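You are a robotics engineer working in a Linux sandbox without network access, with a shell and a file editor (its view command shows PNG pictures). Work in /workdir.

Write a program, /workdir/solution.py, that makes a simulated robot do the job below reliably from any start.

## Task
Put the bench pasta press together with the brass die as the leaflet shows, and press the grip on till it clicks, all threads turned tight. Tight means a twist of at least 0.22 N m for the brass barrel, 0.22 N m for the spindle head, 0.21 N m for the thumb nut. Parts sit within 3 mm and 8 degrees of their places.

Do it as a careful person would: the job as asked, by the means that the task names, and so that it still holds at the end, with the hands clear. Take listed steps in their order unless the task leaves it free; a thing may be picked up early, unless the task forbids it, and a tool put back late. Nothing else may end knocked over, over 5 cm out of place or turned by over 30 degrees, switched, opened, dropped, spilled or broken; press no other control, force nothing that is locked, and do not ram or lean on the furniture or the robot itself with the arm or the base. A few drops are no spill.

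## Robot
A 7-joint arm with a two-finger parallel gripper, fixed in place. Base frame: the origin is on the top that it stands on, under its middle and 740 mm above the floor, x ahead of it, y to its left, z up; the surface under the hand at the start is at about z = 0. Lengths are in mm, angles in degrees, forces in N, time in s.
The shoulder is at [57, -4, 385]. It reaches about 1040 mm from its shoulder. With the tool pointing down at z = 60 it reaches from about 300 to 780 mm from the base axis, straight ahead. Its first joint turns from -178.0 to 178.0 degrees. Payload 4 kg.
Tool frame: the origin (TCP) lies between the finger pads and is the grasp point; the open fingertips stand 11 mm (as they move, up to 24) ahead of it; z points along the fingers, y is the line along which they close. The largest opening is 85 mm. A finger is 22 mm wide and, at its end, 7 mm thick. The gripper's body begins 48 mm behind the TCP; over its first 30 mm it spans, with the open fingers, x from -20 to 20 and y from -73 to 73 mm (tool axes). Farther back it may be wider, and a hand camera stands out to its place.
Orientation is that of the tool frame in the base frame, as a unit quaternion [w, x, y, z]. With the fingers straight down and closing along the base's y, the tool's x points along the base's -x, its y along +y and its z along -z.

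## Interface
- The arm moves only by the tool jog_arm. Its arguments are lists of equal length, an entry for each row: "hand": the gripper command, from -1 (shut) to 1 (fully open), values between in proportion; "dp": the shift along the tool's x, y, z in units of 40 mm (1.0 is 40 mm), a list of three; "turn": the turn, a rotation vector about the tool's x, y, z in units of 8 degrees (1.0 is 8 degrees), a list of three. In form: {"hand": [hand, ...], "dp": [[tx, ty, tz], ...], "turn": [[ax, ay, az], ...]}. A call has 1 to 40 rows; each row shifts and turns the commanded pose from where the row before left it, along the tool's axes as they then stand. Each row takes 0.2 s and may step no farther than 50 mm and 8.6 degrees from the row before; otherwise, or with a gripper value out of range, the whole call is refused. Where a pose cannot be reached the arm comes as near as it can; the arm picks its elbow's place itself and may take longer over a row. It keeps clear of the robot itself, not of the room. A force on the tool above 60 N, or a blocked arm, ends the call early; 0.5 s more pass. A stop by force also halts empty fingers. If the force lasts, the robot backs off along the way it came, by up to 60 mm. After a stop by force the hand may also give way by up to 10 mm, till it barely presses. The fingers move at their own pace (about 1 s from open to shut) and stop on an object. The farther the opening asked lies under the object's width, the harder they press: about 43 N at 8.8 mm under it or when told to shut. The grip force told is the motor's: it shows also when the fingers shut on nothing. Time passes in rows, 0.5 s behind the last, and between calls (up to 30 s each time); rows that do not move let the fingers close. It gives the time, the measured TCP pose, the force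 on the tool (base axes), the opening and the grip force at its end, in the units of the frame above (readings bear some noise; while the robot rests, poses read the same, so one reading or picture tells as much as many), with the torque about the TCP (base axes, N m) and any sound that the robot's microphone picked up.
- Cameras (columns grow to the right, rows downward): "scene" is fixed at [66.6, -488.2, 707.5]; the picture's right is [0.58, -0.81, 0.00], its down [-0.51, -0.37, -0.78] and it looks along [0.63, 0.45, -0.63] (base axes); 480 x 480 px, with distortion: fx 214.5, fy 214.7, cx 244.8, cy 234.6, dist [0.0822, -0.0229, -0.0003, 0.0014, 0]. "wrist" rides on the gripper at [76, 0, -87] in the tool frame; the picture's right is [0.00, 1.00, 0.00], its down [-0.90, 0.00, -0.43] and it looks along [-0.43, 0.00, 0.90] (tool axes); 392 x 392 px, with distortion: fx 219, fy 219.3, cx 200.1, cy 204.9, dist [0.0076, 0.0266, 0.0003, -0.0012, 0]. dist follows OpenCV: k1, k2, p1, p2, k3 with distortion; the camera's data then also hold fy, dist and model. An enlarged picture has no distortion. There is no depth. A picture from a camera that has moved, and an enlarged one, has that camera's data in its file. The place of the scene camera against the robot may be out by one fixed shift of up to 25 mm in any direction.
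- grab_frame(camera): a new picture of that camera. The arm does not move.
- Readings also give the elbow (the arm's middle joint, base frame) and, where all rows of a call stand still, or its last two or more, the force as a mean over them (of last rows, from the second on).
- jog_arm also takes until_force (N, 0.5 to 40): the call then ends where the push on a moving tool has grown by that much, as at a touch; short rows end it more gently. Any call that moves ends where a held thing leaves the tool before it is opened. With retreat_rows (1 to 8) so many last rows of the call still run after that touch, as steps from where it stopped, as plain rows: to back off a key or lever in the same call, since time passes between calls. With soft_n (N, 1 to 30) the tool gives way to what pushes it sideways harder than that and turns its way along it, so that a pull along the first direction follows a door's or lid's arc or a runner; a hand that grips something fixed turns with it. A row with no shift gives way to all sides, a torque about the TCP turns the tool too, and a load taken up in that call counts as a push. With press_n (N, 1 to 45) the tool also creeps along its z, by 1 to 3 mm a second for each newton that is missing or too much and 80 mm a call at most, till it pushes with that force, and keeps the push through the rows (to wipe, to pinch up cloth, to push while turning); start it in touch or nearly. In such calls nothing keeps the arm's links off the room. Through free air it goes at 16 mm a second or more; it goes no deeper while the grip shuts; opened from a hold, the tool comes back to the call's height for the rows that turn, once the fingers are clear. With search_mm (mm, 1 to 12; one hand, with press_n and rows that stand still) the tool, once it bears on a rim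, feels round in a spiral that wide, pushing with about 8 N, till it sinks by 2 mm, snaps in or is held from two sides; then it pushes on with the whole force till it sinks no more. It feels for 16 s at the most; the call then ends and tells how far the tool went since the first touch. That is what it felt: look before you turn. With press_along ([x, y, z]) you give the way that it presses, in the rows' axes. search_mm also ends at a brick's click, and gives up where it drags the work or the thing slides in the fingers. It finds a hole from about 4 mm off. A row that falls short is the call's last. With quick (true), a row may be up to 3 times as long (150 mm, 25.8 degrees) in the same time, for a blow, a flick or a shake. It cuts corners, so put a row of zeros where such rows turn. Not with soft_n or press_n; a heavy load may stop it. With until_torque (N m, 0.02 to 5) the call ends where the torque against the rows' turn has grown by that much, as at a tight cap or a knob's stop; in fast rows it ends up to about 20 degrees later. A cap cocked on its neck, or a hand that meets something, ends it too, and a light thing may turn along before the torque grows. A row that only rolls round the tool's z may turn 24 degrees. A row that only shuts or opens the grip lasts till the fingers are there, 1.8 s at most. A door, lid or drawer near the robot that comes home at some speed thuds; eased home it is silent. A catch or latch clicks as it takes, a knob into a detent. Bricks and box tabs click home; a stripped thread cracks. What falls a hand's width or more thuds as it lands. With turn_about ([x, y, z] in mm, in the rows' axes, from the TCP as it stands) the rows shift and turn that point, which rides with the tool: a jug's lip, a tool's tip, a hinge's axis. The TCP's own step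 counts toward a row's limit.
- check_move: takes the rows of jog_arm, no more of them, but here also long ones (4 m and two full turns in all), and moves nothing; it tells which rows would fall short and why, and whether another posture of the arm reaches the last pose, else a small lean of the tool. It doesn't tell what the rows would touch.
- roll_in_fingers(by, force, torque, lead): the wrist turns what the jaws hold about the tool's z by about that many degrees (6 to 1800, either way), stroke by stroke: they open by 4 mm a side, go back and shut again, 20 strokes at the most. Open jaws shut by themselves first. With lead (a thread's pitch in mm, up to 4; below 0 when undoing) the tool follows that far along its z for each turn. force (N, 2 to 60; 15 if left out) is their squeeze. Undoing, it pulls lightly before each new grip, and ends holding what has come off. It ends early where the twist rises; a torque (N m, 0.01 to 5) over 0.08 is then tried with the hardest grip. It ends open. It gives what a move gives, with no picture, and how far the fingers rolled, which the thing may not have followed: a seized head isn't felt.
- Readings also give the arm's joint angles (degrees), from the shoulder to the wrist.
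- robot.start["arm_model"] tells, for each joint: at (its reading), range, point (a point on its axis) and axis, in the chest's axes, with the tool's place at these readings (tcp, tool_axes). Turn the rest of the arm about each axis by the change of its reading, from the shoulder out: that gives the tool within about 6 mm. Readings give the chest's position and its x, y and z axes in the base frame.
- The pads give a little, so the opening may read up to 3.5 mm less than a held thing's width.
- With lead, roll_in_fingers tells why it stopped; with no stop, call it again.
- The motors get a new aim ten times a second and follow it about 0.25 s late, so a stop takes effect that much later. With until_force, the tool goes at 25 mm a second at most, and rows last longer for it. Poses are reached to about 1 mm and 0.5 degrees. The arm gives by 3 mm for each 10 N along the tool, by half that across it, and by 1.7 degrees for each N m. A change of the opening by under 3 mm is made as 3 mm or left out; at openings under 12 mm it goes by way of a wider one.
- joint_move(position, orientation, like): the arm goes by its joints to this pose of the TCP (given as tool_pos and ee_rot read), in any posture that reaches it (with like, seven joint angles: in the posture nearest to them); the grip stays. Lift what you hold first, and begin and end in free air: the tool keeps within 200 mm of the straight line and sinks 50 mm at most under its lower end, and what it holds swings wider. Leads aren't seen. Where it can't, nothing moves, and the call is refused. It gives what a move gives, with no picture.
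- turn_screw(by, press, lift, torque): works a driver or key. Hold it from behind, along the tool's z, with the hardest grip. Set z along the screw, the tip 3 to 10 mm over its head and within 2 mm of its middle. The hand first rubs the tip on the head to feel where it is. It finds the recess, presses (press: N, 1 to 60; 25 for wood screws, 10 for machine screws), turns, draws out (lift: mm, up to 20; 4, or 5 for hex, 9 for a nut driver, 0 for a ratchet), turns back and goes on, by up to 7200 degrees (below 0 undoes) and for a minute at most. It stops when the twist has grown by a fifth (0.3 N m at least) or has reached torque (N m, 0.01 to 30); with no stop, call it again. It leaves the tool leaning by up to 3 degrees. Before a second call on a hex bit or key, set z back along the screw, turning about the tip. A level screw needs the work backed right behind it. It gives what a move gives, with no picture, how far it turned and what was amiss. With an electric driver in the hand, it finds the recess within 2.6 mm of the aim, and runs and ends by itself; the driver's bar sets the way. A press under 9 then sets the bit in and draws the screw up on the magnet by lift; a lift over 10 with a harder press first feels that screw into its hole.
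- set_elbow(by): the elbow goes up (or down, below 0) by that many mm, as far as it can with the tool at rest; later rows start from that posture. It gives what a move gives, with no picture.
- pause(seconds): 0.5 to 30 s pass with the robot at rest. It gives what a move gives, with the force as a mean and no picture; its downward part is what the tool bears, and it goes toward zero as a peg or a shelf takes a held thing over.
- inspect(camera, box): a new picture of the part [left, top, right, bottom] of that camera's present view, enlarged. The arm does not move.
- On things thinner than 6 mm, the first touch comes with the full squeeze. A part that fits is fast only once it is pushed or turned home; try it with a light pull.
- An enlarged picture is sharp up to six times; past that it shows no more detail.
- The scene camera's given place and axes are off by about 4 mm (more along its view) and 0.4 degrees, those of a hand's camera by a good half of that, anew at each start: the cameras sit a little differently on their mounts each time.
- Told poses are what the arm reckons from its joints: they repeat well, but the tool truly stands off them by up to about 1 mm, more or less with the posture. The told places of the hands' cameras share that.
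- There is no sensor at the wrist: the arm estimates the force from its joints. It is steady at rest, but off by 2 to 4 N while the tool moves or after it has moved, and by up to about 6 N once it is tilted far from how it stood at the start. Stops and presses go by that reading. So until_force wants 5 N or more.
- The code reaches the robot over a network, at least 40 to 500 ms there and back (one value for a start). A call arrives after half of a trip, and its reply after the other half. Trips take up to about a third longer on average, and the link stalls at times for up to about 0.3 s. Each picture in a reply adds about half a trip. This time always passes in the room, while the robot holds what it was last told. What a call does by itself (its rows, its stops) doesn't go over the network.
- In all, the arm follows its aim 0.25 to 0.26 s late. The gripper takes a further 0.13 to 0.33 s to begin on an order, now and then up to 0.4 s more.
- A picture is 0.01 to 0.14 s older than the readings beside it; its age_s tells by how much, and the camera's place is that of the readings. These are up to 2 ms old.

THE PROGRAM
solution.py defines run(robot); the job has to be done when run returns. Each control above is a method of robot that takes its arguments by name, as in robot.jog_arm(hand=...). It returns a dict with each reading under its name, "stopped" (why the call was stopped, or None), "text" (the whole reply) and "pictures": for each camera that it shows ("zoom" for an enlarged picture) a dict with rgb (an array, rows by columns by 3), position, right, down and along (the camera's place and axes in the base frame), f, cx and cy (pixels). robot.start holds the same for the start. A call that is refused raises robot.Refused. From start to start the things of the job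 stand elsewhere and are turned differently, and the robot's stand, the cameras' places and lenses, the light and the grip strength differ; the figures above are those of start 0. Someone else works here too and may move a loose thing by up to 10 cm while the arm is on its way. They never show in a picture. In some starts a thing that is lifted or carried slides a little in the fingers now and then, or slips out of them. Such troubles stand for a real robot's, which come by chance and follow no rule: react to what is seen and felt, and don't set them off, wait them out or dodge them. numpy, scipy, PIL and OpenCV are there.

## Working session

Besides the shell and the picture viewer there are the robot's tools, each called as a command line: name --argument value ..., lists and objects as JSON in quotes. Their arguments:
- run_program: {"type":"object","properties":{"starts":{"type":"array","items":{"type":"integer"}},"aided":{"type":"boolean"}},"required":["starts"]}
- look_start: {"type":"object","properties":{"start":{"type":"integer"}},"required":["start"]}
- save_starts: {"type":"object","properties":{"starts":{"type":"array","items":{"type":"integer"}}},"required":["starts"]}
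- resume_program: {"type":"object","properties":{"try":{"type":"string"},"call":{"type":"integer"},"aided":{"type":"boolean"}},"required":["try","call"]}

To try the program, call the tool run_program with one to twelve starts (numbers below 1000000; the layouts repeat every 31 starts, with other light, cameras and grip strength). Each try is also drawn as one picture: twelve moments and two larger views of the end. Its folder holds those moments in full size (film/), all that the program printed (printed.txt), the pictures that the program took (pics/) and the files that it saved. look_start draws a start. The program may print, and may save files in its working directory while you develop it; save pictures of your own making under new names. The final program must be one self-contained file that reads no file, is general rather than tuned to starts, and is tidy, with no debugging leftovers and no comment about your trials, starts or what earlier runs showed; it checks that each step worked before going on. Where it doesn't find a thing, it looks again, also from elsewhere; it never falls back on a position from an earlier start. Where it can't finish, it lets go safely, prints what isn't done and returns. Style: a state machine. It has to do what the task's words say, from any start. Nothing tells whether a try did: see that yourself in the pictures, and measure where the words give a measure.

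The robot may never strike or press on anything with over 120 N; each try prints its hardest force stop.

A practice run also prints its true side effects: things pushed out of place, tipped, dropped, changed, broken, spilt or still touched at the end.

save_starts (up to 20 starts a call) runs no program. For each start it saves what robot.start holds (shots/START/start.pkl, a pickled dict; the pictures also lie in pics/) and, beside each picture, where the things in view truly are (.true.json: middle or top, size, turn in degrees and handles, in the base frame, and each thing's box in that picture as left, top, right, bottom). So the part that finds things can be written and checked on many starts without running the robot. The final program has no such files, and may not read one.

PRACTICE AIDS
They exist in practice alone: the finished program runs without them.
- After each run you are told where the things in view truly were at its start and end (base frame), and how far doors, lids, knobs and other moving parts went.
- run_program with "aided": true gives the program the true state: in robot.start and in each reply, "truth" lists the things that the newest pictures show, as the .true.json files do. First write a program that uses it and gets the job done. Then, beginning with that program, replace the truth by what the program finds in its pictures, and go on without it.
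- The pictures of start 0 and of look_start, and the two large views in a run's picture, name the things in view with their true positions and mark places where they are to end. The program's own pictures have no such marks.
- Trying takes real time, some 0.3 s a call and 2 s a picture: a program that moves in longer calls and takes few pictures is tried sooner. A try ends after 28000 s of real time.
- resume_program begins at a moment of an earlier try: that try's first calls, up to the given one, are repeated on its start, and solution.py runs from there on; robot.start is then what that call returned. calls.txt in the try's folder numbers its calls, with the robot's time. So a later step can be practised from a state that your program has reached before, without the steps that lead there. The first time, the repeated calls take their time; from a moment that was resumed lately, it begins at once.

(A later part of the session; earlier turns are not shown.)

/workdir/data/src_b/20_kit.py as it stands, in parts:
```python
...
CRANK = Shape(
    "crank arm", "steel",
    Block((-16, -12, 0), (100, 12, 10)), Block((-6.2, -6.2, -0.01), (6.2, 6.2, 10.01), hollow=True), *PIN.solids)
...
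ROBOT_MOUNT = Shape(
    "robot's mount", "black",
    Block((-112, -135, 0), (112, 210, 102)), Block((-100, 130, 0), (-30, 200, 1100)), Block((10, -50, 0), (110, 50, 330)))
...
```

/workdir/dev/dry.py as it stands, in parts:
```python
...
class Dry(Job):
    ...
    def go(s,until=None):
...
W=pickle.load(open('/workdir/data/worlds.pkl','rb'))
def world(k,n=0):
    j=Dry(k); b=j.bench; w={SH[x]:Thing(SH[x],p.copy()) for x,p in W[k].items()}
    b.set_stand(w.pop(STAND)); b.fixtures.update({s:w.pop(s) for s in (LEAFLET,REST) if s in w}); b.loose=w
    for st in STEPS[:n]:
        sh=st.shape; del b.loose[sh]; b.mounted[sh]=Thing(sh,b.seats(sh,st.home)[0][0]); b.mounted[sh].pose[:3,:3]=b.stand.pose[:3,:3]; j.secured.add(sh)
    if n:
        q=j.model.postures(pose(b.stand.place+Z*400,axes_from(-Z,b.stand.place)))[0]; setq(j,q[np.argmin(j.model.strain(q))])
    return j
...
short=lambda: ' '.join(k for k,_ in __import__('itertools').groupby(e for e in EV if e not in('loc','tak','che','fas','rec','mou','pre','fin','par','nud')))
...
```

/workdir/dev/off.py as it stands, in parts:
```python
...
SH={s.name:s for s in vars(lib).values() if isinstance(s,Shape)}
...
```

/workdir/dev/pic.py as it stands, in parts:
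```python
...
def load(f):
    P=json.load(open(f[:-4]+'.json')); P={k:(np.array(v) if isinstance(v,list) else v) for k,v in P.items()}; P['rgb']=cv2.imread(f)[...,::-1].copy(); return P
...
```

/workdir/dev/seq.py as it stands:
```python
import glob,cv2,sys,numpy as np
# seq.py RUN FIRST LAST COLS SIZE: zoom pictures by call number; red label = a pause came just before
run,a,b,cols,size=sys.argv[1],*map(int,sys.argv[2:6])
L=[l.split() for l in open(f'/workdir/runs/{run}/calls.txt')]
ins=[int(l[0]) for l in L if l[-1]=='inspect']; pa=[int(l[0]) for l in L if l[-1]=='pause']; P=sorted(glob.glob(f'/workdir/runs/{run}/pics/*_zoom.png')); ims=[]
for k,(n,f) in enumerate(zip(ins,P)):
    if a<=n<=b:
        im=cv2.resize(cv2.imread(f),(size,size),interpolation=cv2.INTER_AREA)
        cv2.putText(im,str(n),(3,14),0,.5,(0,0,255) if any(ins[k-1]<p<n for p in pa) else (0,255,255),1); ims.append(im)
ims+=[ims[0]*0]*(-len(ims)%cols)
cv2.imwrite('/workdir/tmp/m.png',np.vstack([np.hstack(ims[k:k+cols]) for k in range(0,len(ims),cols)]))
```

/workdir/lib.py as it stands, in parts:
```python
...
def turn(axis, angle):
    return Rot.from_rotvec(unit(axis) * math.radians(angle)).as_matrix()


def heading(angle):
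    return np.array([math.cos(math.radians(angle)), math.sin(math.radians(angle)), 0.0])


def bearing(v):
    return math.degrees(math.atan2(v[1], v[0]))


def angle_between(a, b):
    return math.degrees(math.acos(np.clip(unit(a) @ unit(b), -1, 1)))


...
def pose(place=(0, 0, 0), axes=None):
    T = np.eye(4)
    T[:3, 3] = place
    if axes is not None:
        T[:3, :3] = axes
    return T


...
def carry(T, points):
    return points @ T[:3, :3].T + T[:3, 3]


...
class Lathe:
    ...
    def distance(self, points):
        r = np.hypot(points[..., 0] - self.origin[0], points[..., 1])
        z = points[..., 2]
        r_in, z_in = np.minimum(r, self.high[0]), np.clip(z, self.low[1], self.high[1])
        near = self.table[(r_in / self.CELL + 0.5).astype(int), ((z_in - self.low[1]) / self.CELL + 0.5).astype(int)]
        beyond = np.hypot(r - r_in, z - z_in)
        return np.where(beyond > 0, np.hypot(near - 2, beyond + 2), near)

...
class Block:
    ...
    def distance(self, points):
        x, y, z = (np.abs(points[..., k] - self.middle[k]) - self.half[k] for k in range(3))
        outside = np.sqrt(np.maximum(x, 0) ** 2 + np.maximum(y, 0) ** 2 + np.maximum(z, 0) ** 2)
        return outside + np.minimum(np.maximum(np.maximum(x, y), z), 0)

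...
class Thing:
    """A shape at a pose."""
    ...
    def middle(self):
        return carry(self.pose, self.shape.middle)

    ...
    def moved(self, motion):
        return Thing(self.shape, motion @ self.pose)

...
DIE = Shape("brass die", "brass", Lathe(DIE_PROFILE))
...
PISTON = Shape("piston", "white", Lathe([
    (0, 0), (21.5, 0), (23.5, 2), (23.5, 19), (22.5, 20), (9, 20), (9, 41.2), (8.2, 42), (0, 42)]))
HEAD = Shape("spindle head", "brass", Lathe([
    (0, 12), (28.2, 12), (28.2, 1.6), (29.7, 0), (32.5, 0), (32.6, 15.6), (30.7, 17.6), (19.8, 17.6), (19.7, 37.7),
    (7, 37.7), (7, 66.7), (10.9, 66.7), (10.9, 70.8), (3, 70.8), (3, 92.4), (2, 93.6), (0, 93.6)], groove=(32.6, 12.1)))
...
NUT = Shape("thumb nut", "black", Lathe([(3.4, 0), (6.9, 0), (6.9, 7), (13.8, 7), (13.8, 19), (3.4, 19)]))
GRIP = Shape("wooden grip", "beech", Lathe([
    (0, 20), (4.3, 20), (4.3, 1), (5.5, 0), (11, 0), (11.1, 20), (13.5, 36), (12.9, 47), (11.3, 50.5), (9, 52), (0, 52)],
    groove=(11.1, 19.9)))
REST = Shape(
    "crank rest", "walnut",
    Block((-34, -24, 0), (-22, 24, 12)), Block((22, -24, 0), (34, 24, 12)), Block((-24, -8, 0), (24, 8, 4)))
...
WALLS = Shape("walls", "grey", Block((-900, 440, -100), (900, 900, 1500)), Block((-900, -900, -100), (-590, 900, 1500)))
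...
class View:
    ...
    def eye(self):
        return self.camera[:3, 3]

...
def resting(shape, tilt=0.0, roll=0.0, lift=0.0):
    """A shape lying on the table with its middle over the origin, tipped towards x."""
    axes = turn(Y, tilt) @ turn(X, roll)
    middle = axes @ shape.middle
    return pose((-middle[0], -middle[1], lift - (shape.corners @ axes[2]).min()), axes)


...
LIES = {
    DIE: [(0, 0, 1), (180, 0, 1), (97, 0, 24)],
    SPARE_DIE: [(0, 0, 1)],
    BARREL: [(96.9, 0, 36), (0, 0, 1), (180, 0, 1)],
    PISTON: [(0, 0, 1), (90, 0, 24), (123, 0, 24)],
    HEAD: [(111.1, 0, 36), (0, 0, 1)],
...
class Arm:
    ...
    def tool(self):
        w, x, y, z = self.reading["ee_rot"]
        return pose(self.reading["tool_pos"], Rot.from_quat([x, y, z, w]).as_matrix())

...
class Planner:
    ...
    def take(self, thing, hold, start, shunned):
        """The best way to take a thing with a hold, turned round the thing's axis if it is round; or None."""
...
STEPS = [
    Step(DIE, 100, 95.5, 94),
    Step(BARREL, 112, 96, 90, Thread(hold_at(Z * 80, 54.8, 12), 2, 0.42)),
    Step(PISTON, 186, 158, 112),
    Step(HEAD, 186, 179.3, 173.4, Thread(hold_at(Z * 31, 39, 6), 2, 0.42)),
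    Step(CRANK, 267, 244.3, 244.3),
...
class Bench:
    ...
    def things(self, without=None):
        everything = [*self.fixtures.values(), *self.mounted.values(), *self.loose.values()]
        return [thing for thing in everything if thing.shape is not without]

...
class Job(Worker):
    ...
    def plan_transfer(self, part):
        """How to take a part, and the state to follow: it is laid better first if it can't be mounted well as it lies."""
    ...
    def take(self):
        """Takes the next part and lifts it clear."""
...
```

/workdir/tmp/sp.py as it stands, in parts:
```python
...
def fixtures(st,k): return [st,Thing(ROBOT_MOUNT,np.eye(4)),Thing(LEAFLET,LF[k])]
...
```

View /workdir/runs/054_start196/film.png

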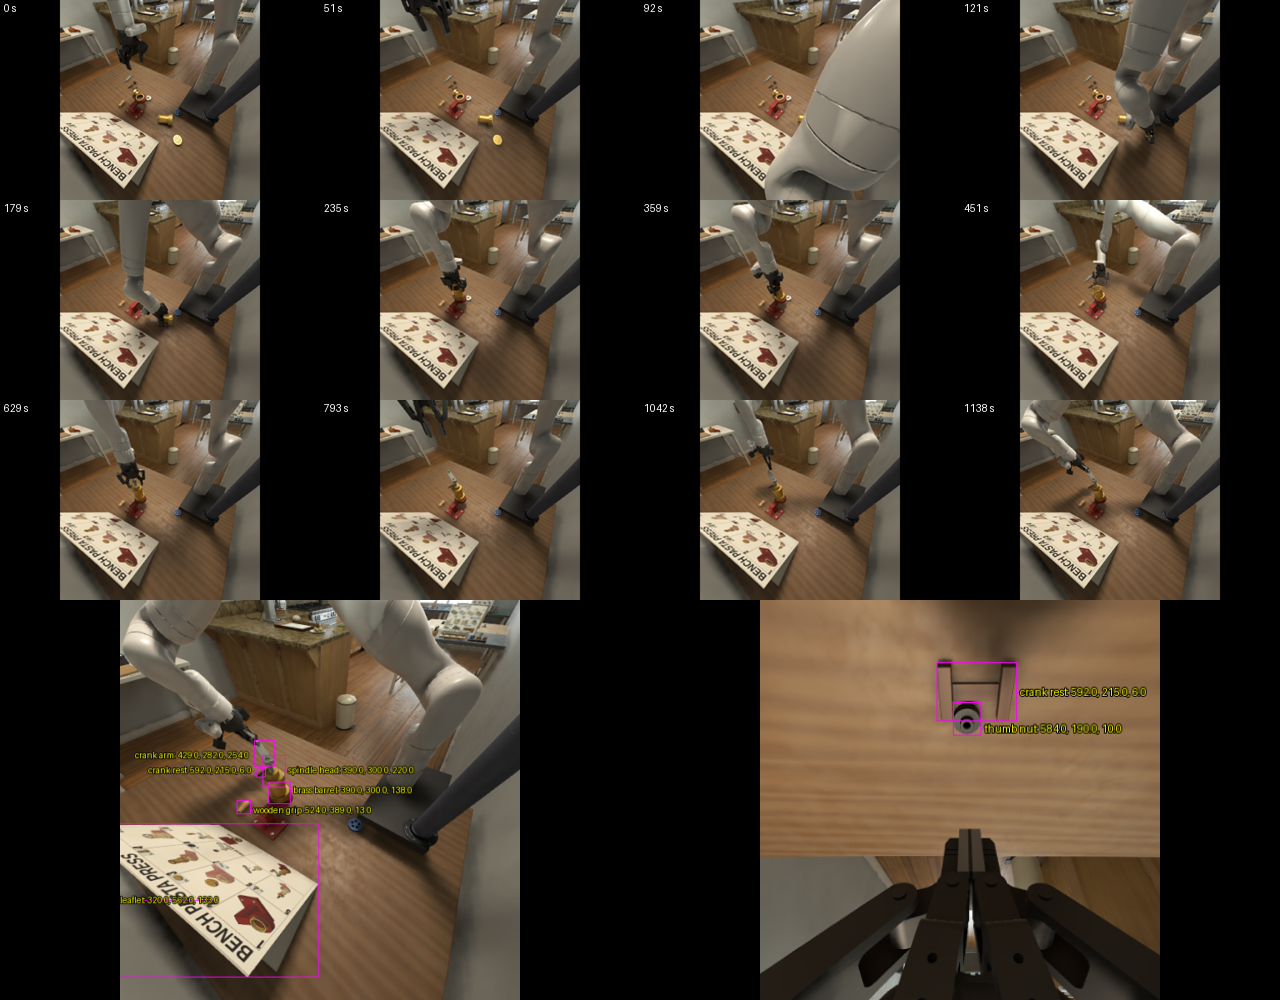

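```bash
cd /workdir && cat src/60_plan.py
```

```text
# ---------------------------------------------------------------- planning grasps

STAND_OFF = 55.0
LIFT = 30.0
PUSHES = 55.0, 25.0
BEST_REACH = 520.0
DOWN = axes_from(-Z, -X)
ANGULAR = CRANK, REST


@dataclass(eq=False)
class Hold:
    """The tool's pose in a part's frame and the width between the pads; `sway` adds to the cost if the part lies."""

    tool: np.ndarray
    width: float
    cost: float = 0.0
    sway: float = 0.0

    def spun(self, angle):
        return replace(self, tool=pose(axes=turn(Z, angle)) @ self.tool)

    def doubted(self, failed):
        """This hold, dearer for each of some failed holds that leaned alike."""
        return replace(self, cost=self.cost + 1.5 * sum(self.tool[2, :3] @ other.tool[2, :3] > 0.95 for other in failed))

    def level(self, tools, slope):
        """At which tool poses the jaws are level enough to take or leave the part; those on its faces may stand in any way."""
        return (np.abs(tools[:, 2, 1]) < slope) | (abs(self.tool[2, 1]) > 0.9)

    def depths(self, points):
        """How far inside the outline of the pads some points of the part lie."""
        x, _, z = carry(inverse(self.tool), points).T
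        behind = fingertip(self.width) - z
        return np.min([PAD_WIDTH / 2 - np.abs(x), behind, PAD_LENGTH - behind], axis=0)


def hold_at(point, width, bite, pitch=0.0):
    """The hold with a point `bite` behind the fingertips, the tool leaning by `pitch` from the part's axis."""
    axes = turn(Y, pitch) @ DOWN
    return Hold(pose(point - axes[:, 2] * (fingertip(width) - bite), axes), width)


def clear_of_part(shape, holds):
    """Those of some holds of one width in which the hand touches the part with the pads alone."""
    if not holds:
        return []
    part, width = [Thing(shape, pose(Z * 1000))], holds[0].width
    tools = part[0].pose @ np.array([hold.tool for hold in holds])
    knuckles = hand_balls(width)[hand_balls(width)[:, 3] >= 7]
    free = (hand_room(tools, width + 4, part) > 1) & (clearance(place_balls(tools, knuckles), knuckles[:, 3], part) > 4)
    for back in (0, 15, 30):
        free &= hand_room(tools @ pose(-Z * back), min(width + 12, WIDEST), part) > 3
    return [hold for hold, ok in zip(holds, free) if ok]


def round_holds(shape, seats, balance, weight):
    """The sound holds on a round part; a seat is a stretch (low, high, width) that the pads can bear on."""
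    holds = []
    for low, high, width in seats:
        line = np.arange(low + 0.5, high)[:, None] * Z
        for pitch in range(-180, 180, 10):
            for bite in (2, 5, 8, 12, 17):
                found = []
                for height in np.arange(low - 6, high + 7, 2.5):
                    hold = hold_at(Z * height, width, bite, pitch)
                    depths = hold.depths(line)
                    contact = line[depths > 0.5, 2]
                    if len(contact) >= 7 and depths.max() >= 4:
                        hides_seat = angle_between(carry(hold.tool, CAMERA_PLACE), Z) < 18
                        hold.cost = 12 / len(contact) + 3 / depths.max() + 0.3 * hides_seat
                        hold.sway = (weight * (contact.mean() - balance) / len(contact) / 8) ** 2
                        found.append(hold)
                found = clear_of_part(shape, [hold for hold in found if hold.sway < 5])
                if found:
                    holds += dict.fromkeys([min(found, key=lambda hold: hold.cost + hold.sway),
                                            found[0], found[len(found) // 2], found[-1]])
    return holds


def crank_holds():
    """The sound holds across the crank's width, which bear a push best near its hole, and those across its thickness."""
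    flank = np.array([(x, 0, z) for x in range(-15, 100, 2) for z in (1, 3, 5, 7, 9)], float)
    holds = []
    for x in (18, 30, 44, 60, 74):
        for pitch in range(-180, 180, 15):
            for bite in (2, 4, 7):
                hold = hold_at(np.array([x, 0, 5]), 24, bite, pitch)
                area = 4 * np.count_nonzero(hold.depths(flank) >= 0)
                for side, doubt in ((0, 0), (180, 0.3)):
                    holds.append(Hold(hold.tool @ pose(axes=turn(Z, side)), 24, 100 / area + x / 50 + doubt))
    on_faces = [Hold(pose((x, 0, 5), turn(X, roll)) @ hold_at(Z * 0, 10, 2, pitch).spun(side).tool, 10, 1 + x / 50)
                for x in (44, 56, 68) for roll in (-90, 90) for pitch in (0, -20, 20, -40, 40) for side in (0, 180)]
    return clear_of_part(CRANK, holds) + clear_of_part(CRANK, on_faces)


def rest_holds():
    """The holds across the length of the crank's rest, and across either of its rails."""
    return [Hold(pose(X * x) @ hold_at(Z * 8, width, bite, pitch).spun(side + flip).tool, width, (5 - bite) / 4 + abs(x) / 28)
            for x, side, width in ((0, 90, 68), (-28, 0, 48), (28, 0, 48)) for flip in (0, 180)
            for pitch in (0, -15, 15, -30, 30) for bite in (0, 2, 4)]


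# For each round part: the stretches that the pads can bear on, the height of its centre of weight, and its weight in N.
SEATS = {
    DIE: ([(6, 17.5, 53)], 10, 2.5), BARREL: ([(28, 96, 54.8)], 38, 4), PISTON: ([(20, 42, 18), (2, 19, 47)], 14, 0.6),
    HEAD: ([(17.5, 37.6, 39), (0, 16, 64.8), (38, 66.5, 14)], 24, 4), NUT: ([(7, 19, 27.6)], 12, 0.2),
    GRIP: ([(30, 50, 26.5)], 28, 0.2), SPARE_DIE: ([(6, 17.5, 53)], 10, 0.5)}


@cache
def holds_on(shape):
    """The holds in which a thing can be put in its place."""
    if shape in ANGULAR:
        return crank_holds() if shape is CRANK else rest_holds()
    return round_holds(shape, *SEATS[shape])


@cache
def carrying_holds_on(shape):
    """The holds in which a part can be moved on the table; the crank can also be taken by its pin."""
    if shape is not CRANK:
        return holds_on(shape)
    on_pin = [Hold(pose(X * CRANK_THROW) @ hold_at(Z * 22, 8, bite, pitch).spun(side).tool, 8, 3 + abs(heading(side)[0]))
              for pitch, bite in ((0, 8), (-20, 5), (20, 5), (-40, 2), (40, 2)) for side in range(0, 360, 30)]
    return holds_on(CRANK) + clear_of_part(CRANK, on_pin)


@dataclass
class Reach:
    """A way to take hold of a thing or to let go of it."""

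    tool: np.ndarray
    posture: np.ndarray
    opening: float
    cost: float


@dataclass
class Transfer:
    """How a part is taken so that it can be set down again."""

    hold: Hold
    take: Reach
    cost: float


@dataclass
class Push:
    """Where the shut fingers go behind a thing, and the shift with which they push it along."""

    tool: np.ndarray
    posture: np.ndarray
    shift: np.ndarray
    cost: float


def unhandiness(points):
    """How far points on the table lie outside the band that the arm reaches best, or towards the post that bars its way."""
    x, y = points[..., 0], points[..., 1]
    return np.maximum(np.abs(np.hypot(x, y) - BEST_REACH) - 120, 0) + np.maximum(150 - x, 0) * (y > 0)


def lean_cost(tools):
    """Nothing for a tool that points down, one for a level one, and much more for one that points up."""
    return (1 + tools[..., 2, 2]) ** 2 + 10 * np.maximum(tools[..., 2, 2] - 0.2, 0)


class Planner:
    """Chooses grasps and set-downs that the arm can reach among the things about."""

    def __init__(self, model, things):
        self.model, self.things = model, things

    def reaches(self, tools, width, start):
        """For each tool pose the best Reach from a posture, or None; the hand must be free to back out, the arm also to rise."""
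        result = [None] * len(tools)
        above_table = lambda at, wide: np.minimum(hand_room(at, wide, []), hand_room(at @ pose(-Z * STAND_OFF), wide, [])) > 3.5
        live = np.flatnonzero(above_table(tools, width))
        room, opening = np.full(len(live), -np.inf), np.zeros(len(live))
        for wide in np.minimum(width + np.array([22, 11]), WIDEST):
            tight = np.flatnonzero(room < 6)
            at = tools[live[tight]]
            free = np.min([hand_room(at @ pose(-Z * STAND_OFF * share), wide, self.things, table=False)
                           for share in (0, 0.3, 0.6, 1)], axis=0)
            better = above_table(at, wide) & (free > room[tight] + 1)
            room[tight[better]], opening[tight[better]] = free[better], wide
        live, opening, room = live[room > 2], opening[room > 2], room[room > 2]
        q, index = self.model.postures(tools[live])
        if not len(q):
            return result
        at = tools[live][index]
        strain = self.model.strain(q)
        for way in (at @ pose(-Z * STAND_OFF), pose(Z * LIFT) @ at):
            moved, good = self.model.polish(q, way[:, :3, 3], way[:, :3, :3], 3)
            good &= (self.model.margin(moved).min(1) > 4) & (arm_room(self.model, moved, self.things) > 10)
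            strain = np.where(good, np.maximum(strain, self.model.strain(moved)), np.inf)
        strain[(arm_room(self.model, q, self.things) < 15) | (self_room(self.model, q) < 30)] = np.inf
        cost = strain + 1.5 * np.maximum(1 - room[index] / 14, 0) ** 2 + 0.3 * (opening[index] < width + 15)
        cost += np.abs(q - start).max(1) / 300
        for k in np.argsort(-cost):
            if np.isfinite(cost[k]):
                result[live[index[k]]] = Reach(at[k], q[k], opening[index[k]], cost[k] + lean_cost(at[k]))
        return result

    @staticmethod
    def hold_cost(thing, hold):
        return hold.cost + hold.sway * (1 - max(thing.axis[2], 0) ** 2)

    def take(self, thing, hold, start, shunned):
        """The best way to take a thing with a hold, turned round the thing's axis if it is round; or None."""
        spins = [hold] if thing.shape in ANGULAR else [hold.spun(angle) for angle in range(0, 360, 15)]
        tools = thing.pose @ np.array([spun.tool for spun in spins])
        usable = np.flatnonzero(hold.level(tools, 0.45) & (tools[:, 2, 2] < -0.1))
        found = [(spins[k], reach) for k, reach in zip(usable, self.reaches(tools[usable], hold.width, start)) if reach]
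        for _, reach in found:
            alike = [np.linalg.norm(reach.tool[:3, 3] - tool[:3, 3]) < 12 and abs(reach.tool[:3, 1] @ tool[:3, 1]) > 0.9
                     for tool in shunned]
            reach.cost += self.hold_cost(thing, hold) + 3 * reach.tool[2, 1] ** 2 + 2 * sum(alike)
        return min(found, key=lambda entry: entry[1].cost, default=None)

    def set_down(self, hold, goals, start):
        """The best Reach that leaves a held part at one of some poses, or None."""
        tools = goals @ hold.tool
        reaches = self.reaches(tools[hold.level(tools, 0.2)], hold.width, start)
        return min(filter(None, reaches), key=lambda reach: reach.cost, default=None)

    def transfer(self, thing, holds, goals, start, shunned):
        """The cheapest Transfer found that takes a thing to one of some poses, or None."""
        spins = np.array([pose(axes=turn(Z, angle)) for angle in range(0, 1 if thing.shape in ANGULAR else 360, 15)])

        def least_lean(poses, hold):
            tools = (poses @ hold.tool).reshape(-1, 4, 4)
            tools = tools[hold.level(tools, 0.45)]
            tools = tools[np.argsort(lean_cost(tools), kind="stable")[:24:3]]
            free = hand_room(tools, min(hold.width + 11, WIDEST), self.things) > 2
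            return lean_cost(tools[free]).min(initial=np.inf)

        bounds = [self.hold_cost(thing, hold) + least_lean(thing.pose @ spins, hold) + least_lean(goals, hold) for hold in holds]
        best = None
        for k in np.argsort(bounds):
            if bounds[k] >= (best.cost - 0.7 if best else np.inf):
                break
            taken = self.take(thing, holds[k], start, shunned)
            leave = taken and self.set_down(taken[0], goals, taken[1].posture)
            if leave and (best is None or taken[1].cost + leave.cost < best.cost):
                best = Transfer(*taken, taken[1].cost + leave.cost)
        return best

    def push(self, thing, start):
        """The best Push with the shut fingers that moves a thing towards open room and easy reach, or None."""
        skin, options = carry(thing.pose, thing.shape.corners), []
        axes = np.array([turn(Z, side) @ turn(Y, lean) @ turn(Z, roll) @ DOWN for lean in (0, 20, 40, 55, 68)
                         for side in range(0, 360 if lean else 90, 30) for roll in range(0, 360, 90)])
        headroom = lambda shift: clearance(skin[:, None] + Z * 75 + shift, 0.0, self.things, 50.0).mean()
        balls = hand_balls(0)
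        tools = np.array([pose(-R[:, 2] * fingertip(0), R) for R in axes])
        tools[:, 2, 3] += 4 - (place_balls(tools, balls)[..., 2] - balls[:, 3])[:, balls[:, 3] < 6.5].min(1)
        for way, far in ((heading(side), far) for side in range(0, 360, 20) for far in PUSHES):
            rooms = clearance(skin + np.linspace(0, far, 5)[:, None, None] * way, 0.0, self.things, 70.0)
            gain = (rooms[-1] - rooms[0]) / 20 + (headroom(far * way) - headroom(0)) / 10
            gain += (unhandiness(thing.middle) - unhandiness(thing.middle + far * way)) / 30
            if rooms.min() < min(rooms[0], 3) - 1 or gain < 0.1:
                continue
            behind = pose(thing.middle * [1, 1, 0] + way * (((skin - thing.middle) @ way).min() - 16)) @ tools
            shift = way * (far + 10)
            for motion in (pose(), pose(-Z * STAND_OFF / 2), pose(-Z * STAND_OFF)):
                behind = behind[hand_room(behind @ motion, 0, [thing, *self.things]) > 2.5]
            for share in (0.3, 0.6, 1):
                behind = behind[hand_room(pose(shift * share) @ behind, 0, self.things) > 2.5]
            q, index = self.model.postures(behind)
            if len(q):
                end, good = self.model.polish(q, behind[index, :3, 3] + shift, behind[index, :3, :3])
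                good &= (self.model.margin(end).min(1) > 4) & (self_room(self.model, q) > 30)
                good &= np.minimum(arm_room(self.model, q, self.things), arm_room(self.model, end, self.things)) > 15
                costs = self.model.effort(q, start) + lean_cost(behind[index]) - gain
                options += [Push(behind[index[k]], q[k], shift, costs[k]) for k in np.flatnonzero(good)]
        return min(options, key=lambda push: push.cost, default=None)


def viewpoints(point, distance, slant):
    """Tool poses whose camera sees a point clear of the fingers, with how far each is from the distance and slant asked."""
    tools, misses = [], []
    for side in range(0, 360, 30):
        for lean in (-50, -38, -25, -12, 0, 12, 25, 38, 50):
            for aside in (2, 13, 24):
                for far in (distance, distance + 70, distance + 160):
                    axes = turn(Z, side) @ turn(Y, aside - lean) @ DOWN
                    eye = point + far * turn(Z, side) @ turn(Y, -lean) @ Z
                    tools.append(pose(eye - axes @ CAMERA_PLACE, axes))
                    misses.append(abs(abs(lean) - slant) / 12 + (far - distance) / 80 + abs(aside - 13) / 60)
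    return np.array(tools), np.array(misses)
```

```bash
cd /workdir && nproc && sed -n 1,38p src/20_kit.py && cat > dev/dry_touch.py <<'E'
"""parts slid by up to 100 mm until they touch a neighbour; dry run of that step"""
import sys; sys.path[:0]=['/workdir/dev']
from dry import *
def dense(t):
    c=t.shape.corners; h=np.vstack([a[i]+(a[j]-a[i])*np.array([[0],[.25],[.5],[.75]]) for a in t.shape.hulls if len(a)<=8 for i in range(len(a)) for j in range(i)]+[c])
    return carry(t.pose,h)
def room(t,others): 
    p=dense(t); r=[min(o.distance(p,5).min(), t.distance(dense(o),5).min()) for o in others]; k=int(np.argmin(r)); return r[k],others[k]
def cases(seed,count):
    rng=np.random.default_rng(seed); tried=0; out=[]
    while len(out)<count:
        k=list(W)[rng.integers(len(W))]; n=int(rng.integers(7)); sh=STEPS[n].shape; tried+=1
        w={SH[x]:Thing(SH[x],p.copy()) for x,p in W[k].items()}; t=w.pop(sh)
        if sh is CRANK and t.middle[2]>16: continue
        others=[o for s,o in w.items() if s not in [st.shape for st in STEPS[:n]]]+[Thing(ROBOT_MOUNT,np.eye(4))]
        others=[o for o in others if math.dist(o.middle[:2],t.middle[:2])<o.shape.radius+t.shape.radius+105]
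        if not others: continue
        way,far,yaw=heading(rng.uniform(0,360)),rng.uniform(30,100),rng.uniform(-40,40); last=None
        for s in np.arange(0,far,1.5):
            m=t.moved(pose(t.middle+way*s,turn(Z,yaw*s/far))@pose(-t.middle)); r,o=room(m,others)
            if r<0.3: 
                if last is not None: out.append((k,n,last.pose,o.shape.name))
                break
            last=m
    return out,tried
if __name__=='__main__':
    if sys.argv[1]=='make':
        out,tried=cases(1,int(sys.argv[2])); pickle.dump(out,open('/workdir/data/touch.pkl','wb')); builtins.print(len(out),'of',tried)
        import collections; builtins.print(collections.Counter((STEPS[n].shape.name,o) for _,n,_,o in out))
    else:
        C=pickle.load(open('/workdir/data/touch.pkl','rb')); ids=[int(x) for x in sys.argv[2:]] or range(len(C))
        for i in list(ids)[int(sys.argv[1])::2]:
            k,n,p,o=C[i]; j=world(k,n); sh=STEPS[n].shape; j.bench.loose[sh]=Thing(sh,p); t0=time.time()
            ok=j.go(sh); builtins.print(i,k,sh.name,'|',o,'|','OK' if ok else 'FAIL',short()[:200],round(time.time()-t0),flush=True)
E
cat dev/off.py | head -20; time python dev/dry_touch.py make 160
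```

```text
2
# ---------------------------------------------------------------- the kit
# Each part's z points up as it is mounted, from its underside.

RING = Lathe([(22, 70), (42, 70), (42, 88), (30.2, 88), (30.2, 99), (29, 100), (23, 100), (22, 99)])
STAND = Shape(
    "stand", "red", RING,
    Block((-16.5, 63, 10), (16.5, 95, 85)), Block((-16, 36, 70), (16, 68, 85)), Block((-60, 40, 0), (60, 124, 10)))
DIE_PROFILE = [(0, 0), (19.6, 0), (21.7, 2.4), (21.7, 6), (26.5, 6), (26.5, 17), (25.5, 18), (0, 18)]
DIE = Shape("brass die", "brass", Lathe(DIE_PROFILE))
SPARE_DIE = Shape("blue die", "blue", Lathe(DIE_PROFILE))
BARREL = Shape("brass barrel", "brass", Lathe([
    (32.7, 0), (35.7, 0), (35.8, 26), (27.2, 26), (27.4, 96), (24.2, 96), (24.2, 22), (31, 22), (31, 1.6)], groove=(35.8, 22.2)))
PISTON = Shape("piston", "white", Lathe([
    (0, 0), (21.5, 0), (23.5, 2), (23.5, 19), (22.5, 20), (9, 20), (9, 41.2), (8.2, 42), (0, 42)]))
HEAD = Shape("spindle head", "brass", Lathe([
    (0, 12), (28.2, 12), (28.2, 1.6), (29.7, 0), (32.5, 0), (32.6, 15.6), (30.7, 17.6), (19.8, 17.6), (19.7, 37.7),
    (7, 37.7), (7, 66.7), (10.9, 66.7), (10.9, 70.8), (3, 70.8), (3, 92.4), (2, 93.6), (0, 93.6)], groove=(32.6, 12.1)))
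SQUARE = Shape("spindle's square", "steel", Block((-5.5, -5.5, 70.8), (5.5, 5.5, 78)))
CRANK_THROW = 88.0
PIN = Shape("crank's pin", "steel", Lathe([(0, 10), (4, 10), (4, 27), (3, 28), (0, 28)], x=CRANK_THROW))
CRANK = Shape(
    "crank arm", "steel",
    Block((-16, -12, 0), (100, 12, 10)), Block((-6.2, -6.2, -0.01), (6.2, 6.2, 10.01), hollow=True), *PIN.solids)
NUT = Shape("thumb nut", "black", Lathe([(3.4, 0), (6.9, 0), (6.9, 7), (13.8, 7), (13.8, 19), (3.4, 19)]))
GRIP = Shape("wooden grip", "beech", Lathe([
    (0, 20), (4.3, 20), (4.3, 1), (5.5, 0), (11, 0), (11.1, 20), (13.5, 36), (12.9, 47), (11.3, 50.5), (9, 52), (0, 52)],
    groove=(11.1, 19.9)))
REST = Shape(
    "crank rest", "walnut",
    Block((-34, -24, 0), (-22, 24, 12)), Block((22, -24, 0), (34, 24, 12)), Block((-24, -8, 0), (24, 8, 4)))
LEAFLET = Shape("leaflet", "paper", Block((-210, 0, 0), (210, 2, 305)))
LEAFLET_LEAN = 29
ROBOT_MOUNT = Shape(
    "robot's mount", "black",
    Block((-112, -135, 0), (112, 210, 102)), Block((-100, 130, 0), (-30, 200, 1100)), Block((10, -50, 0), (110, 50, 330)))
WALLS = Shape("walls", "grey", Block((-900, 440, -100), (900, 900, 1500)), Block((-900, -900, -100), (-590, 900, 1500)))


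import sys,glob,pickle,time; sys.path[:0]=['/workdir','/workdir/dev']
import lib
from lib import *
lib.log=lambda *a:None
np.set_printoptions(precision=1,suppress=True,linewidth=200)
SH={s.name:s for s in vars(lib).values() if isinstance(s,Shape)}
def dbg(run): return (glob.glob(f'/workdir/data/b*/{run}/dbg')+glob.glob(f'/workdir/runs/{run}/dbg'))[0]
class Fake:
    Refused=RuntimeError
    def __init__(s,start): s.start=start
def ck(run,n,state='*'):
    d=dbg(run); first=pickle.load(open(d+'/000_ck_FIND_STAND.pkl','rb')); c=pickle.load(open(glob.glob(f'{d}/{n:03d}_ck_{state}.pkl')[0],'rb'))
    j=Job(Fake(first['start'])); a=j.arm; b=j.bench
    for k in ('fixtures','mounted','loose'): setattr(b,k,{SH[s]:Thing(SH[s],p) for s,p in c[k].items()})
    b.upset={SH[s] for s in c['upset']}; j.secured={SH[s] for s in c['secured']}
    j.held=c['held'] and Thing(SH[c['held'][0]],c['held'][1])
    for k,v in c["job"].items(): setattr(j,k,v)
    for k,v in c['arm'].items(): setattr(a,k,v)
    setq(j,c['joints'],a.asked_opening if not j.held else j.held_width); return j
def setq(j,q,opening=None):
160 of 1141
Counter({('brass barrel', 'stand'): 19, ('crank arm', 'stand'): 17, ('brass barrel', 'piston'): 13, ('brass die', 'stand'): 9, ('piston', 'leaflet'): 8, ('brass die', 'brass barrel'): 7, ('thumb nut', 'crank rest'): 7, ('piston', 'stand'): 6, ('crank arm', 'leaflet'): 5, ('crank arm', 'thumb nut'): 5, ('wooden grip', 'crank rest'): 5, ('brass die', 'blue die'): 5, ('wooden grip', 'stand'): 5, ('crank arm', 'crank rest'): 4, ('brass die', 'leaflet'): 4, ('spindle head', 'thumb nut'): 4, ('brass barrel', 'spindle head'): 4, ('spindle head', 'stand'): 4, ('spindle head', 'crank arm'): 3, ('thumb nut', 'wooden grip'): 3, ('brass barrel', 'blue die'): 3, ('spindle head', 'wooden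 grip'): 2, ('spindle head', 'crank rest'): 2, ('brass die', 'spindle head'): 2, ('crank arm', 'wooden grip'): 2, ('brass barrel', "robot's mount"): 2, ('piston', 'crank arm'): 1, ('brass barrel', 'wooden grip'): 1, ('brass barrel', 'thumb nut'): 1, ('brass die', 'thumb nut'): 1, ('brass die', 'piston'): 1, ('piston', 'blue die'): 1, ('brass die', "robot's mount"): 1, ('thumb nut', 'stand'): 1, ('wooden grip', 'leaflet'): 1, ('spindle head', 'leaflet'): 1})
real	1m32.274s
user	1m29.923s
sys	0m0.131s
```

```bash
cd /workdir; export OMP_NUM_THREADS=1 OPENBLAS_NUM_THREADS=1; (python dev/dry_touch.py 0 > tmp/tc0.txt 2>&1 &  python dev/dry_touch.py 1 > tmp/tc1.txt 2>&1; wait); cat tmp/tc0.txt tmp/tc1.txt | grep -c " OK "; cat tmp/tc0.txt tmp/tc1.txt | grep -v " OK " | cut -c1-200
```

```text
Still running in the background as job /tmp/bash_jobs.1000/ab4dd18fe006 (pid 11789).
```

```bash
cd /workdir; cat /tmp/bash_jobs.1000/ab4dd18fe006/stdout; echo ---; cat tmp/tc0.txt tmp/tc1.txt | grep " OK " | grep '<\|!' | cut -c1-190
```

```text
160
---
60 25 brass barrel | spindle head | OK <(np.float64(-0.8), 40)> <(np.float64(0.5), 55)> [P4.1/23/120] >96 [M2.0/27/70] 36
76 3 brass barrel | stand | OK <(np.float64(-1.6), 40)> <(np.float64(-2.2), 55)> [M3.2/57/40] 29
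80 19 wooden grip | crank rest | OK <(np.float64(-1.7), 20)> [M1.9/46/40] 21
82 10 wooden grip | stand | OK <(np.float64(-0.2), 40)> [M4.0/16/80] 20
112 6 wooden grip | stand | OK <(np.float64(-1.3), 40)> [M2.2/26/60] 19
45 6 brass barrel | stand | OK <(np.float64(0.2), 55)> [M2.7/68/30] 16
83 1 spindle head | stand | OK <(np.float64(-2.3), 40)> [M2.6/31/80] 25
129 1 spindle head | stand | OK <(np.float64(-2.4), 55)> [M3.0/31/80] 26
131 6 wooden grip | stand | OK <(np.float64(-2.6), 55)> [M2.0/26/60] 19
```

```bash
cd /workdir && cat > dev/dry_notch.py <<'E'
"""small parts in and round the notch of the rest"""
import sys; sys.path[:0]=['/workdir/dev']
from dry_touch import *
sh={'nut':NUT,'grip':GRIP,'die':DIE,'piston':PISTON,'head':HEAD,'crank':CRANK}[sys.argv[1]]; n=[s.shape for s in STEPS].index(sh); rng=np.random.default_rng(int(sys.argv[2])); done=0
while done<int(sys.argv[3]):
    k=list(W)[rng.integers(len(W))]; j=world(k,n); b=j.bench
    if REST not in b.fixtures: continue
    rest=b.fixtures[REST]; lie=LIES[sh][0 if rng.random()<.6 else rng.integers(len(LIES[sh]))]
    for _ in range(300):
        xy=np.array([rng.uniform(-22,22),rng.choice([-1,1])*rng.uniform(5,50),0])
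        t=Thing(sh,pose(carry(rest.pose,xy)*[1,1,0],turn(Z,rng.uniform(0,360)))@resting(sh,*lie[:2]))
        r,o=room(t,[x for x in b.things(sh) if x.shape is not WALLS])
        if 0<r<5 and o is rest: break
    else: continue
    done+=1; b.loose[sh]=t; t0=time.time(); ok=j.go(sh)
    builtins.print(k,sh.name,lie[:2],xy[:2].round(),round(r,1),'OK' if ok else 'FAIL',short()[:130].replace('np.float64',''),round(time.time()-t0),flush=True)
E
export OMP_NUM_THREADS=1 OPENBLAS_NUM_THREADS=1; (python dev/dry_notch.py nut 1 22 > tmp/n0.txt 2>&1 &  python dev/dry_notch.py grip 1 14 > tmp/n1.txt 2>&1; wait); cat tmp/n0.txt tmp/n1.txt
```

```text
19 thumb nut (90, 0) [-10. -34.] 3.9 OK [M3.1/33/60] 12
30 thumb nut (0, 0) [-19.  42.] 4.6 OK [M1.9/0/0] 7
4 thumb nut (0, 0) [  6. -22.] 2.4 OK [M2.2/0/0] 7
20 thumb nut (0, 0) [-11.  36.] 3.0 OK [M2.1/10/10] 8
22 thumb nut (0, 0) [ -3. -26.] 4.4 OK [M2.3/0/0] 7
16 thumb nut (90, 0) [-6. 25.] 3.6 FAIL <None> !the thumb nut can't be reached <None> !the thumb nut can't be reached <None> !the thumb nut can't be reached <None> !the t 112
4 thumb nut (0, 0) [13. 40.] 4.4 OK [M2.0/10/10] 5
9 thumb nut (0, 0) [-17. -38.] 1.2 OK [M2.0/10/10] 5
28 thumb nut (0, 0) [ 6. 28.] 3.3 OK [M2.2/0/0] 5
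17 thumb nut (0, 0) [ -6. -34.] 4.9 OK [M2.3/0/0] 5
10 thumb nut (0, 0) [ 16. -38.] 1.4 OK [M1.9/0/0] 4
8 thumb nut (45, 0) [-16.  37.] 3.2 OK [M1.8/35/10] 4
18 thumb nut (0, 0) [  4. -17.] 1.8 OK [M2.2/40/40] 5
22 thumb nut (0, 0) [ 11. -34.] 1.4 OK [M2.1/10/10] 6
19 thumb nut (0, 0) [20. 39.] 1.2 OK [M1.6/0/0] 4
30 thumb nut (0, 0) [  3. -17.] 2.2 OK [M2.2/40/40] 5
23 thumb nut (180, 0) [-16.  41.] 4.4 OK [P2.8/60/120] >89 [M2.3/50/40] 17
23 thumb nut (0, 0) [ -5. -27.] 3.1 OK [M2.2/0/0] 5
20 thumb nut (0, 0) [  7. -25.] 0.9 OK [M2.3/40/40] 5
4 thumb nut (45, 0) [-1. 22.] 1.7 FAIL <None> !the thumb nut can't be reached <None> !the thumb nut can't be reached <None> !the thumb nut can't be reached <None> !the t 79
28 thumb nut (0, 0) [ -1. -17.] 2.4 OK [M2.1/0/0] 4
0 thumb nut (45, 0) [ 22. -44.] 3.1 OK [M2.0/35/10] 4
19 wooden grip (0, 0) [21. 38.] 2.7 OK [M1.1/0/0] 6
29 wooden grip (86, 0) [ 5. 40.] 3.5 OK [M2.8/16/80] 8
22 wooden grip (86, 0) [-13.  50.] 0.2 OK [M1.6/26/60] 6
4 wooden grip (86, 0) [-16.  40.] 4.1 OK [M3.4/4/90] 6
20 wooden grip (180, 0) [  9. -28.] 1.0 OK [P2.8/40/140] >86 [M1.9/26/60] 16
4 wooden grip (0, 0) [-13. -39.] 4.7 OK [M1.2/0/0] 5
30 wooden grip (0, 0) [ -5. -28.] 4.4 OK [M1.3/0/0] 6
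20 wooden grip (180, 0) [ 20. -40.] 2.4 OK [P2.5/40/140] >86 [M1.9/26/60] 16
26 wooden grip (0, 0) [-14. -35.] 2.9 OK [M1.1/0/0] 6
13 wooden grip (86, 0) [-18. -38.] 0.9 OK [M2.3/26/60] 8
13 wooden grip (86, 0) [ -4. -45.] 0.2 OK [M2.9/16/70] 8
19 wooden grip (86, 0) [14. 46.] 4.7 OK <((-0.4), 20)> [M2.7/26/60] 25
23 wooden grip (180, 0) [ 6. 21.] 1.0 OK [P3.4/40/140] >86 [M1.9/26/60] 17
29 wooden grip (86, 0) [-11.  48.] 0.2 OK [M2.4/46/40] 9
```

```bash
cd /workdir && cat > tmp/r196.py <<'E'
import sys; sys.path[:0]=['/workdir/dev']
from dry_touch import *
for dx,dy in ((0,0),(-1,0),(-2,0),(0,2),(0,-2),(-2,2),(1,1),(-3,0)):
    j=world(10,5); b=j.bench
    if REST not in b.fixtures: b.fixtures[REST]=Thing(REST,pose(np.array([592,215,0.])))
    if not dx and not dy: builtins.print(b.fixtures[REST].place, bearing(b.fixtures[REST].pose[:3,0]))
    b.mounted[CRANK].pose[:3,:3]=turn(Z,-25)
    t=b.loose[NUT]=Thing(NUT,pose(np.array([584+dx,190+dy,0.])))
    tr,then=j.plan_transfer(t); builtins.print(dx,dy,then,tr and (round(tr.cost,1),tr.take.opening,round(angle_between(tr.take.tool[:3,2],-Z))),flush=True)
E
python tmp/r196.py; python dev/seq.py 054_start196 270 304 6 210
```

```text
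[592. 215.   0.] 0.0
0 0 State.MOUNT (np.float64(2.2), np.float64(49.6), 0)
-1 0 State.MOUNT (np.float64(2.2), np.float64(49.6), 0)
-2 0 State.MOUNT (np.float64(2.2), np.float64(49.6), 0)
0 2 State.MOUNT (np.float64(2.2), np.float64(49.6), 0)
0 -2 State.MOUNT (np.float64(2.2), np.float64(49.6), 0)
-2 2 State.MOUNT (np.float64(2.2), np.float64(49.6), 0)
1 1 State.MOUNT (np.float64(2.2), np.float64(49.6), 0)
-3 0 State.MOUNT (np.float64(2.2), np.float64(49.6), 0)
```

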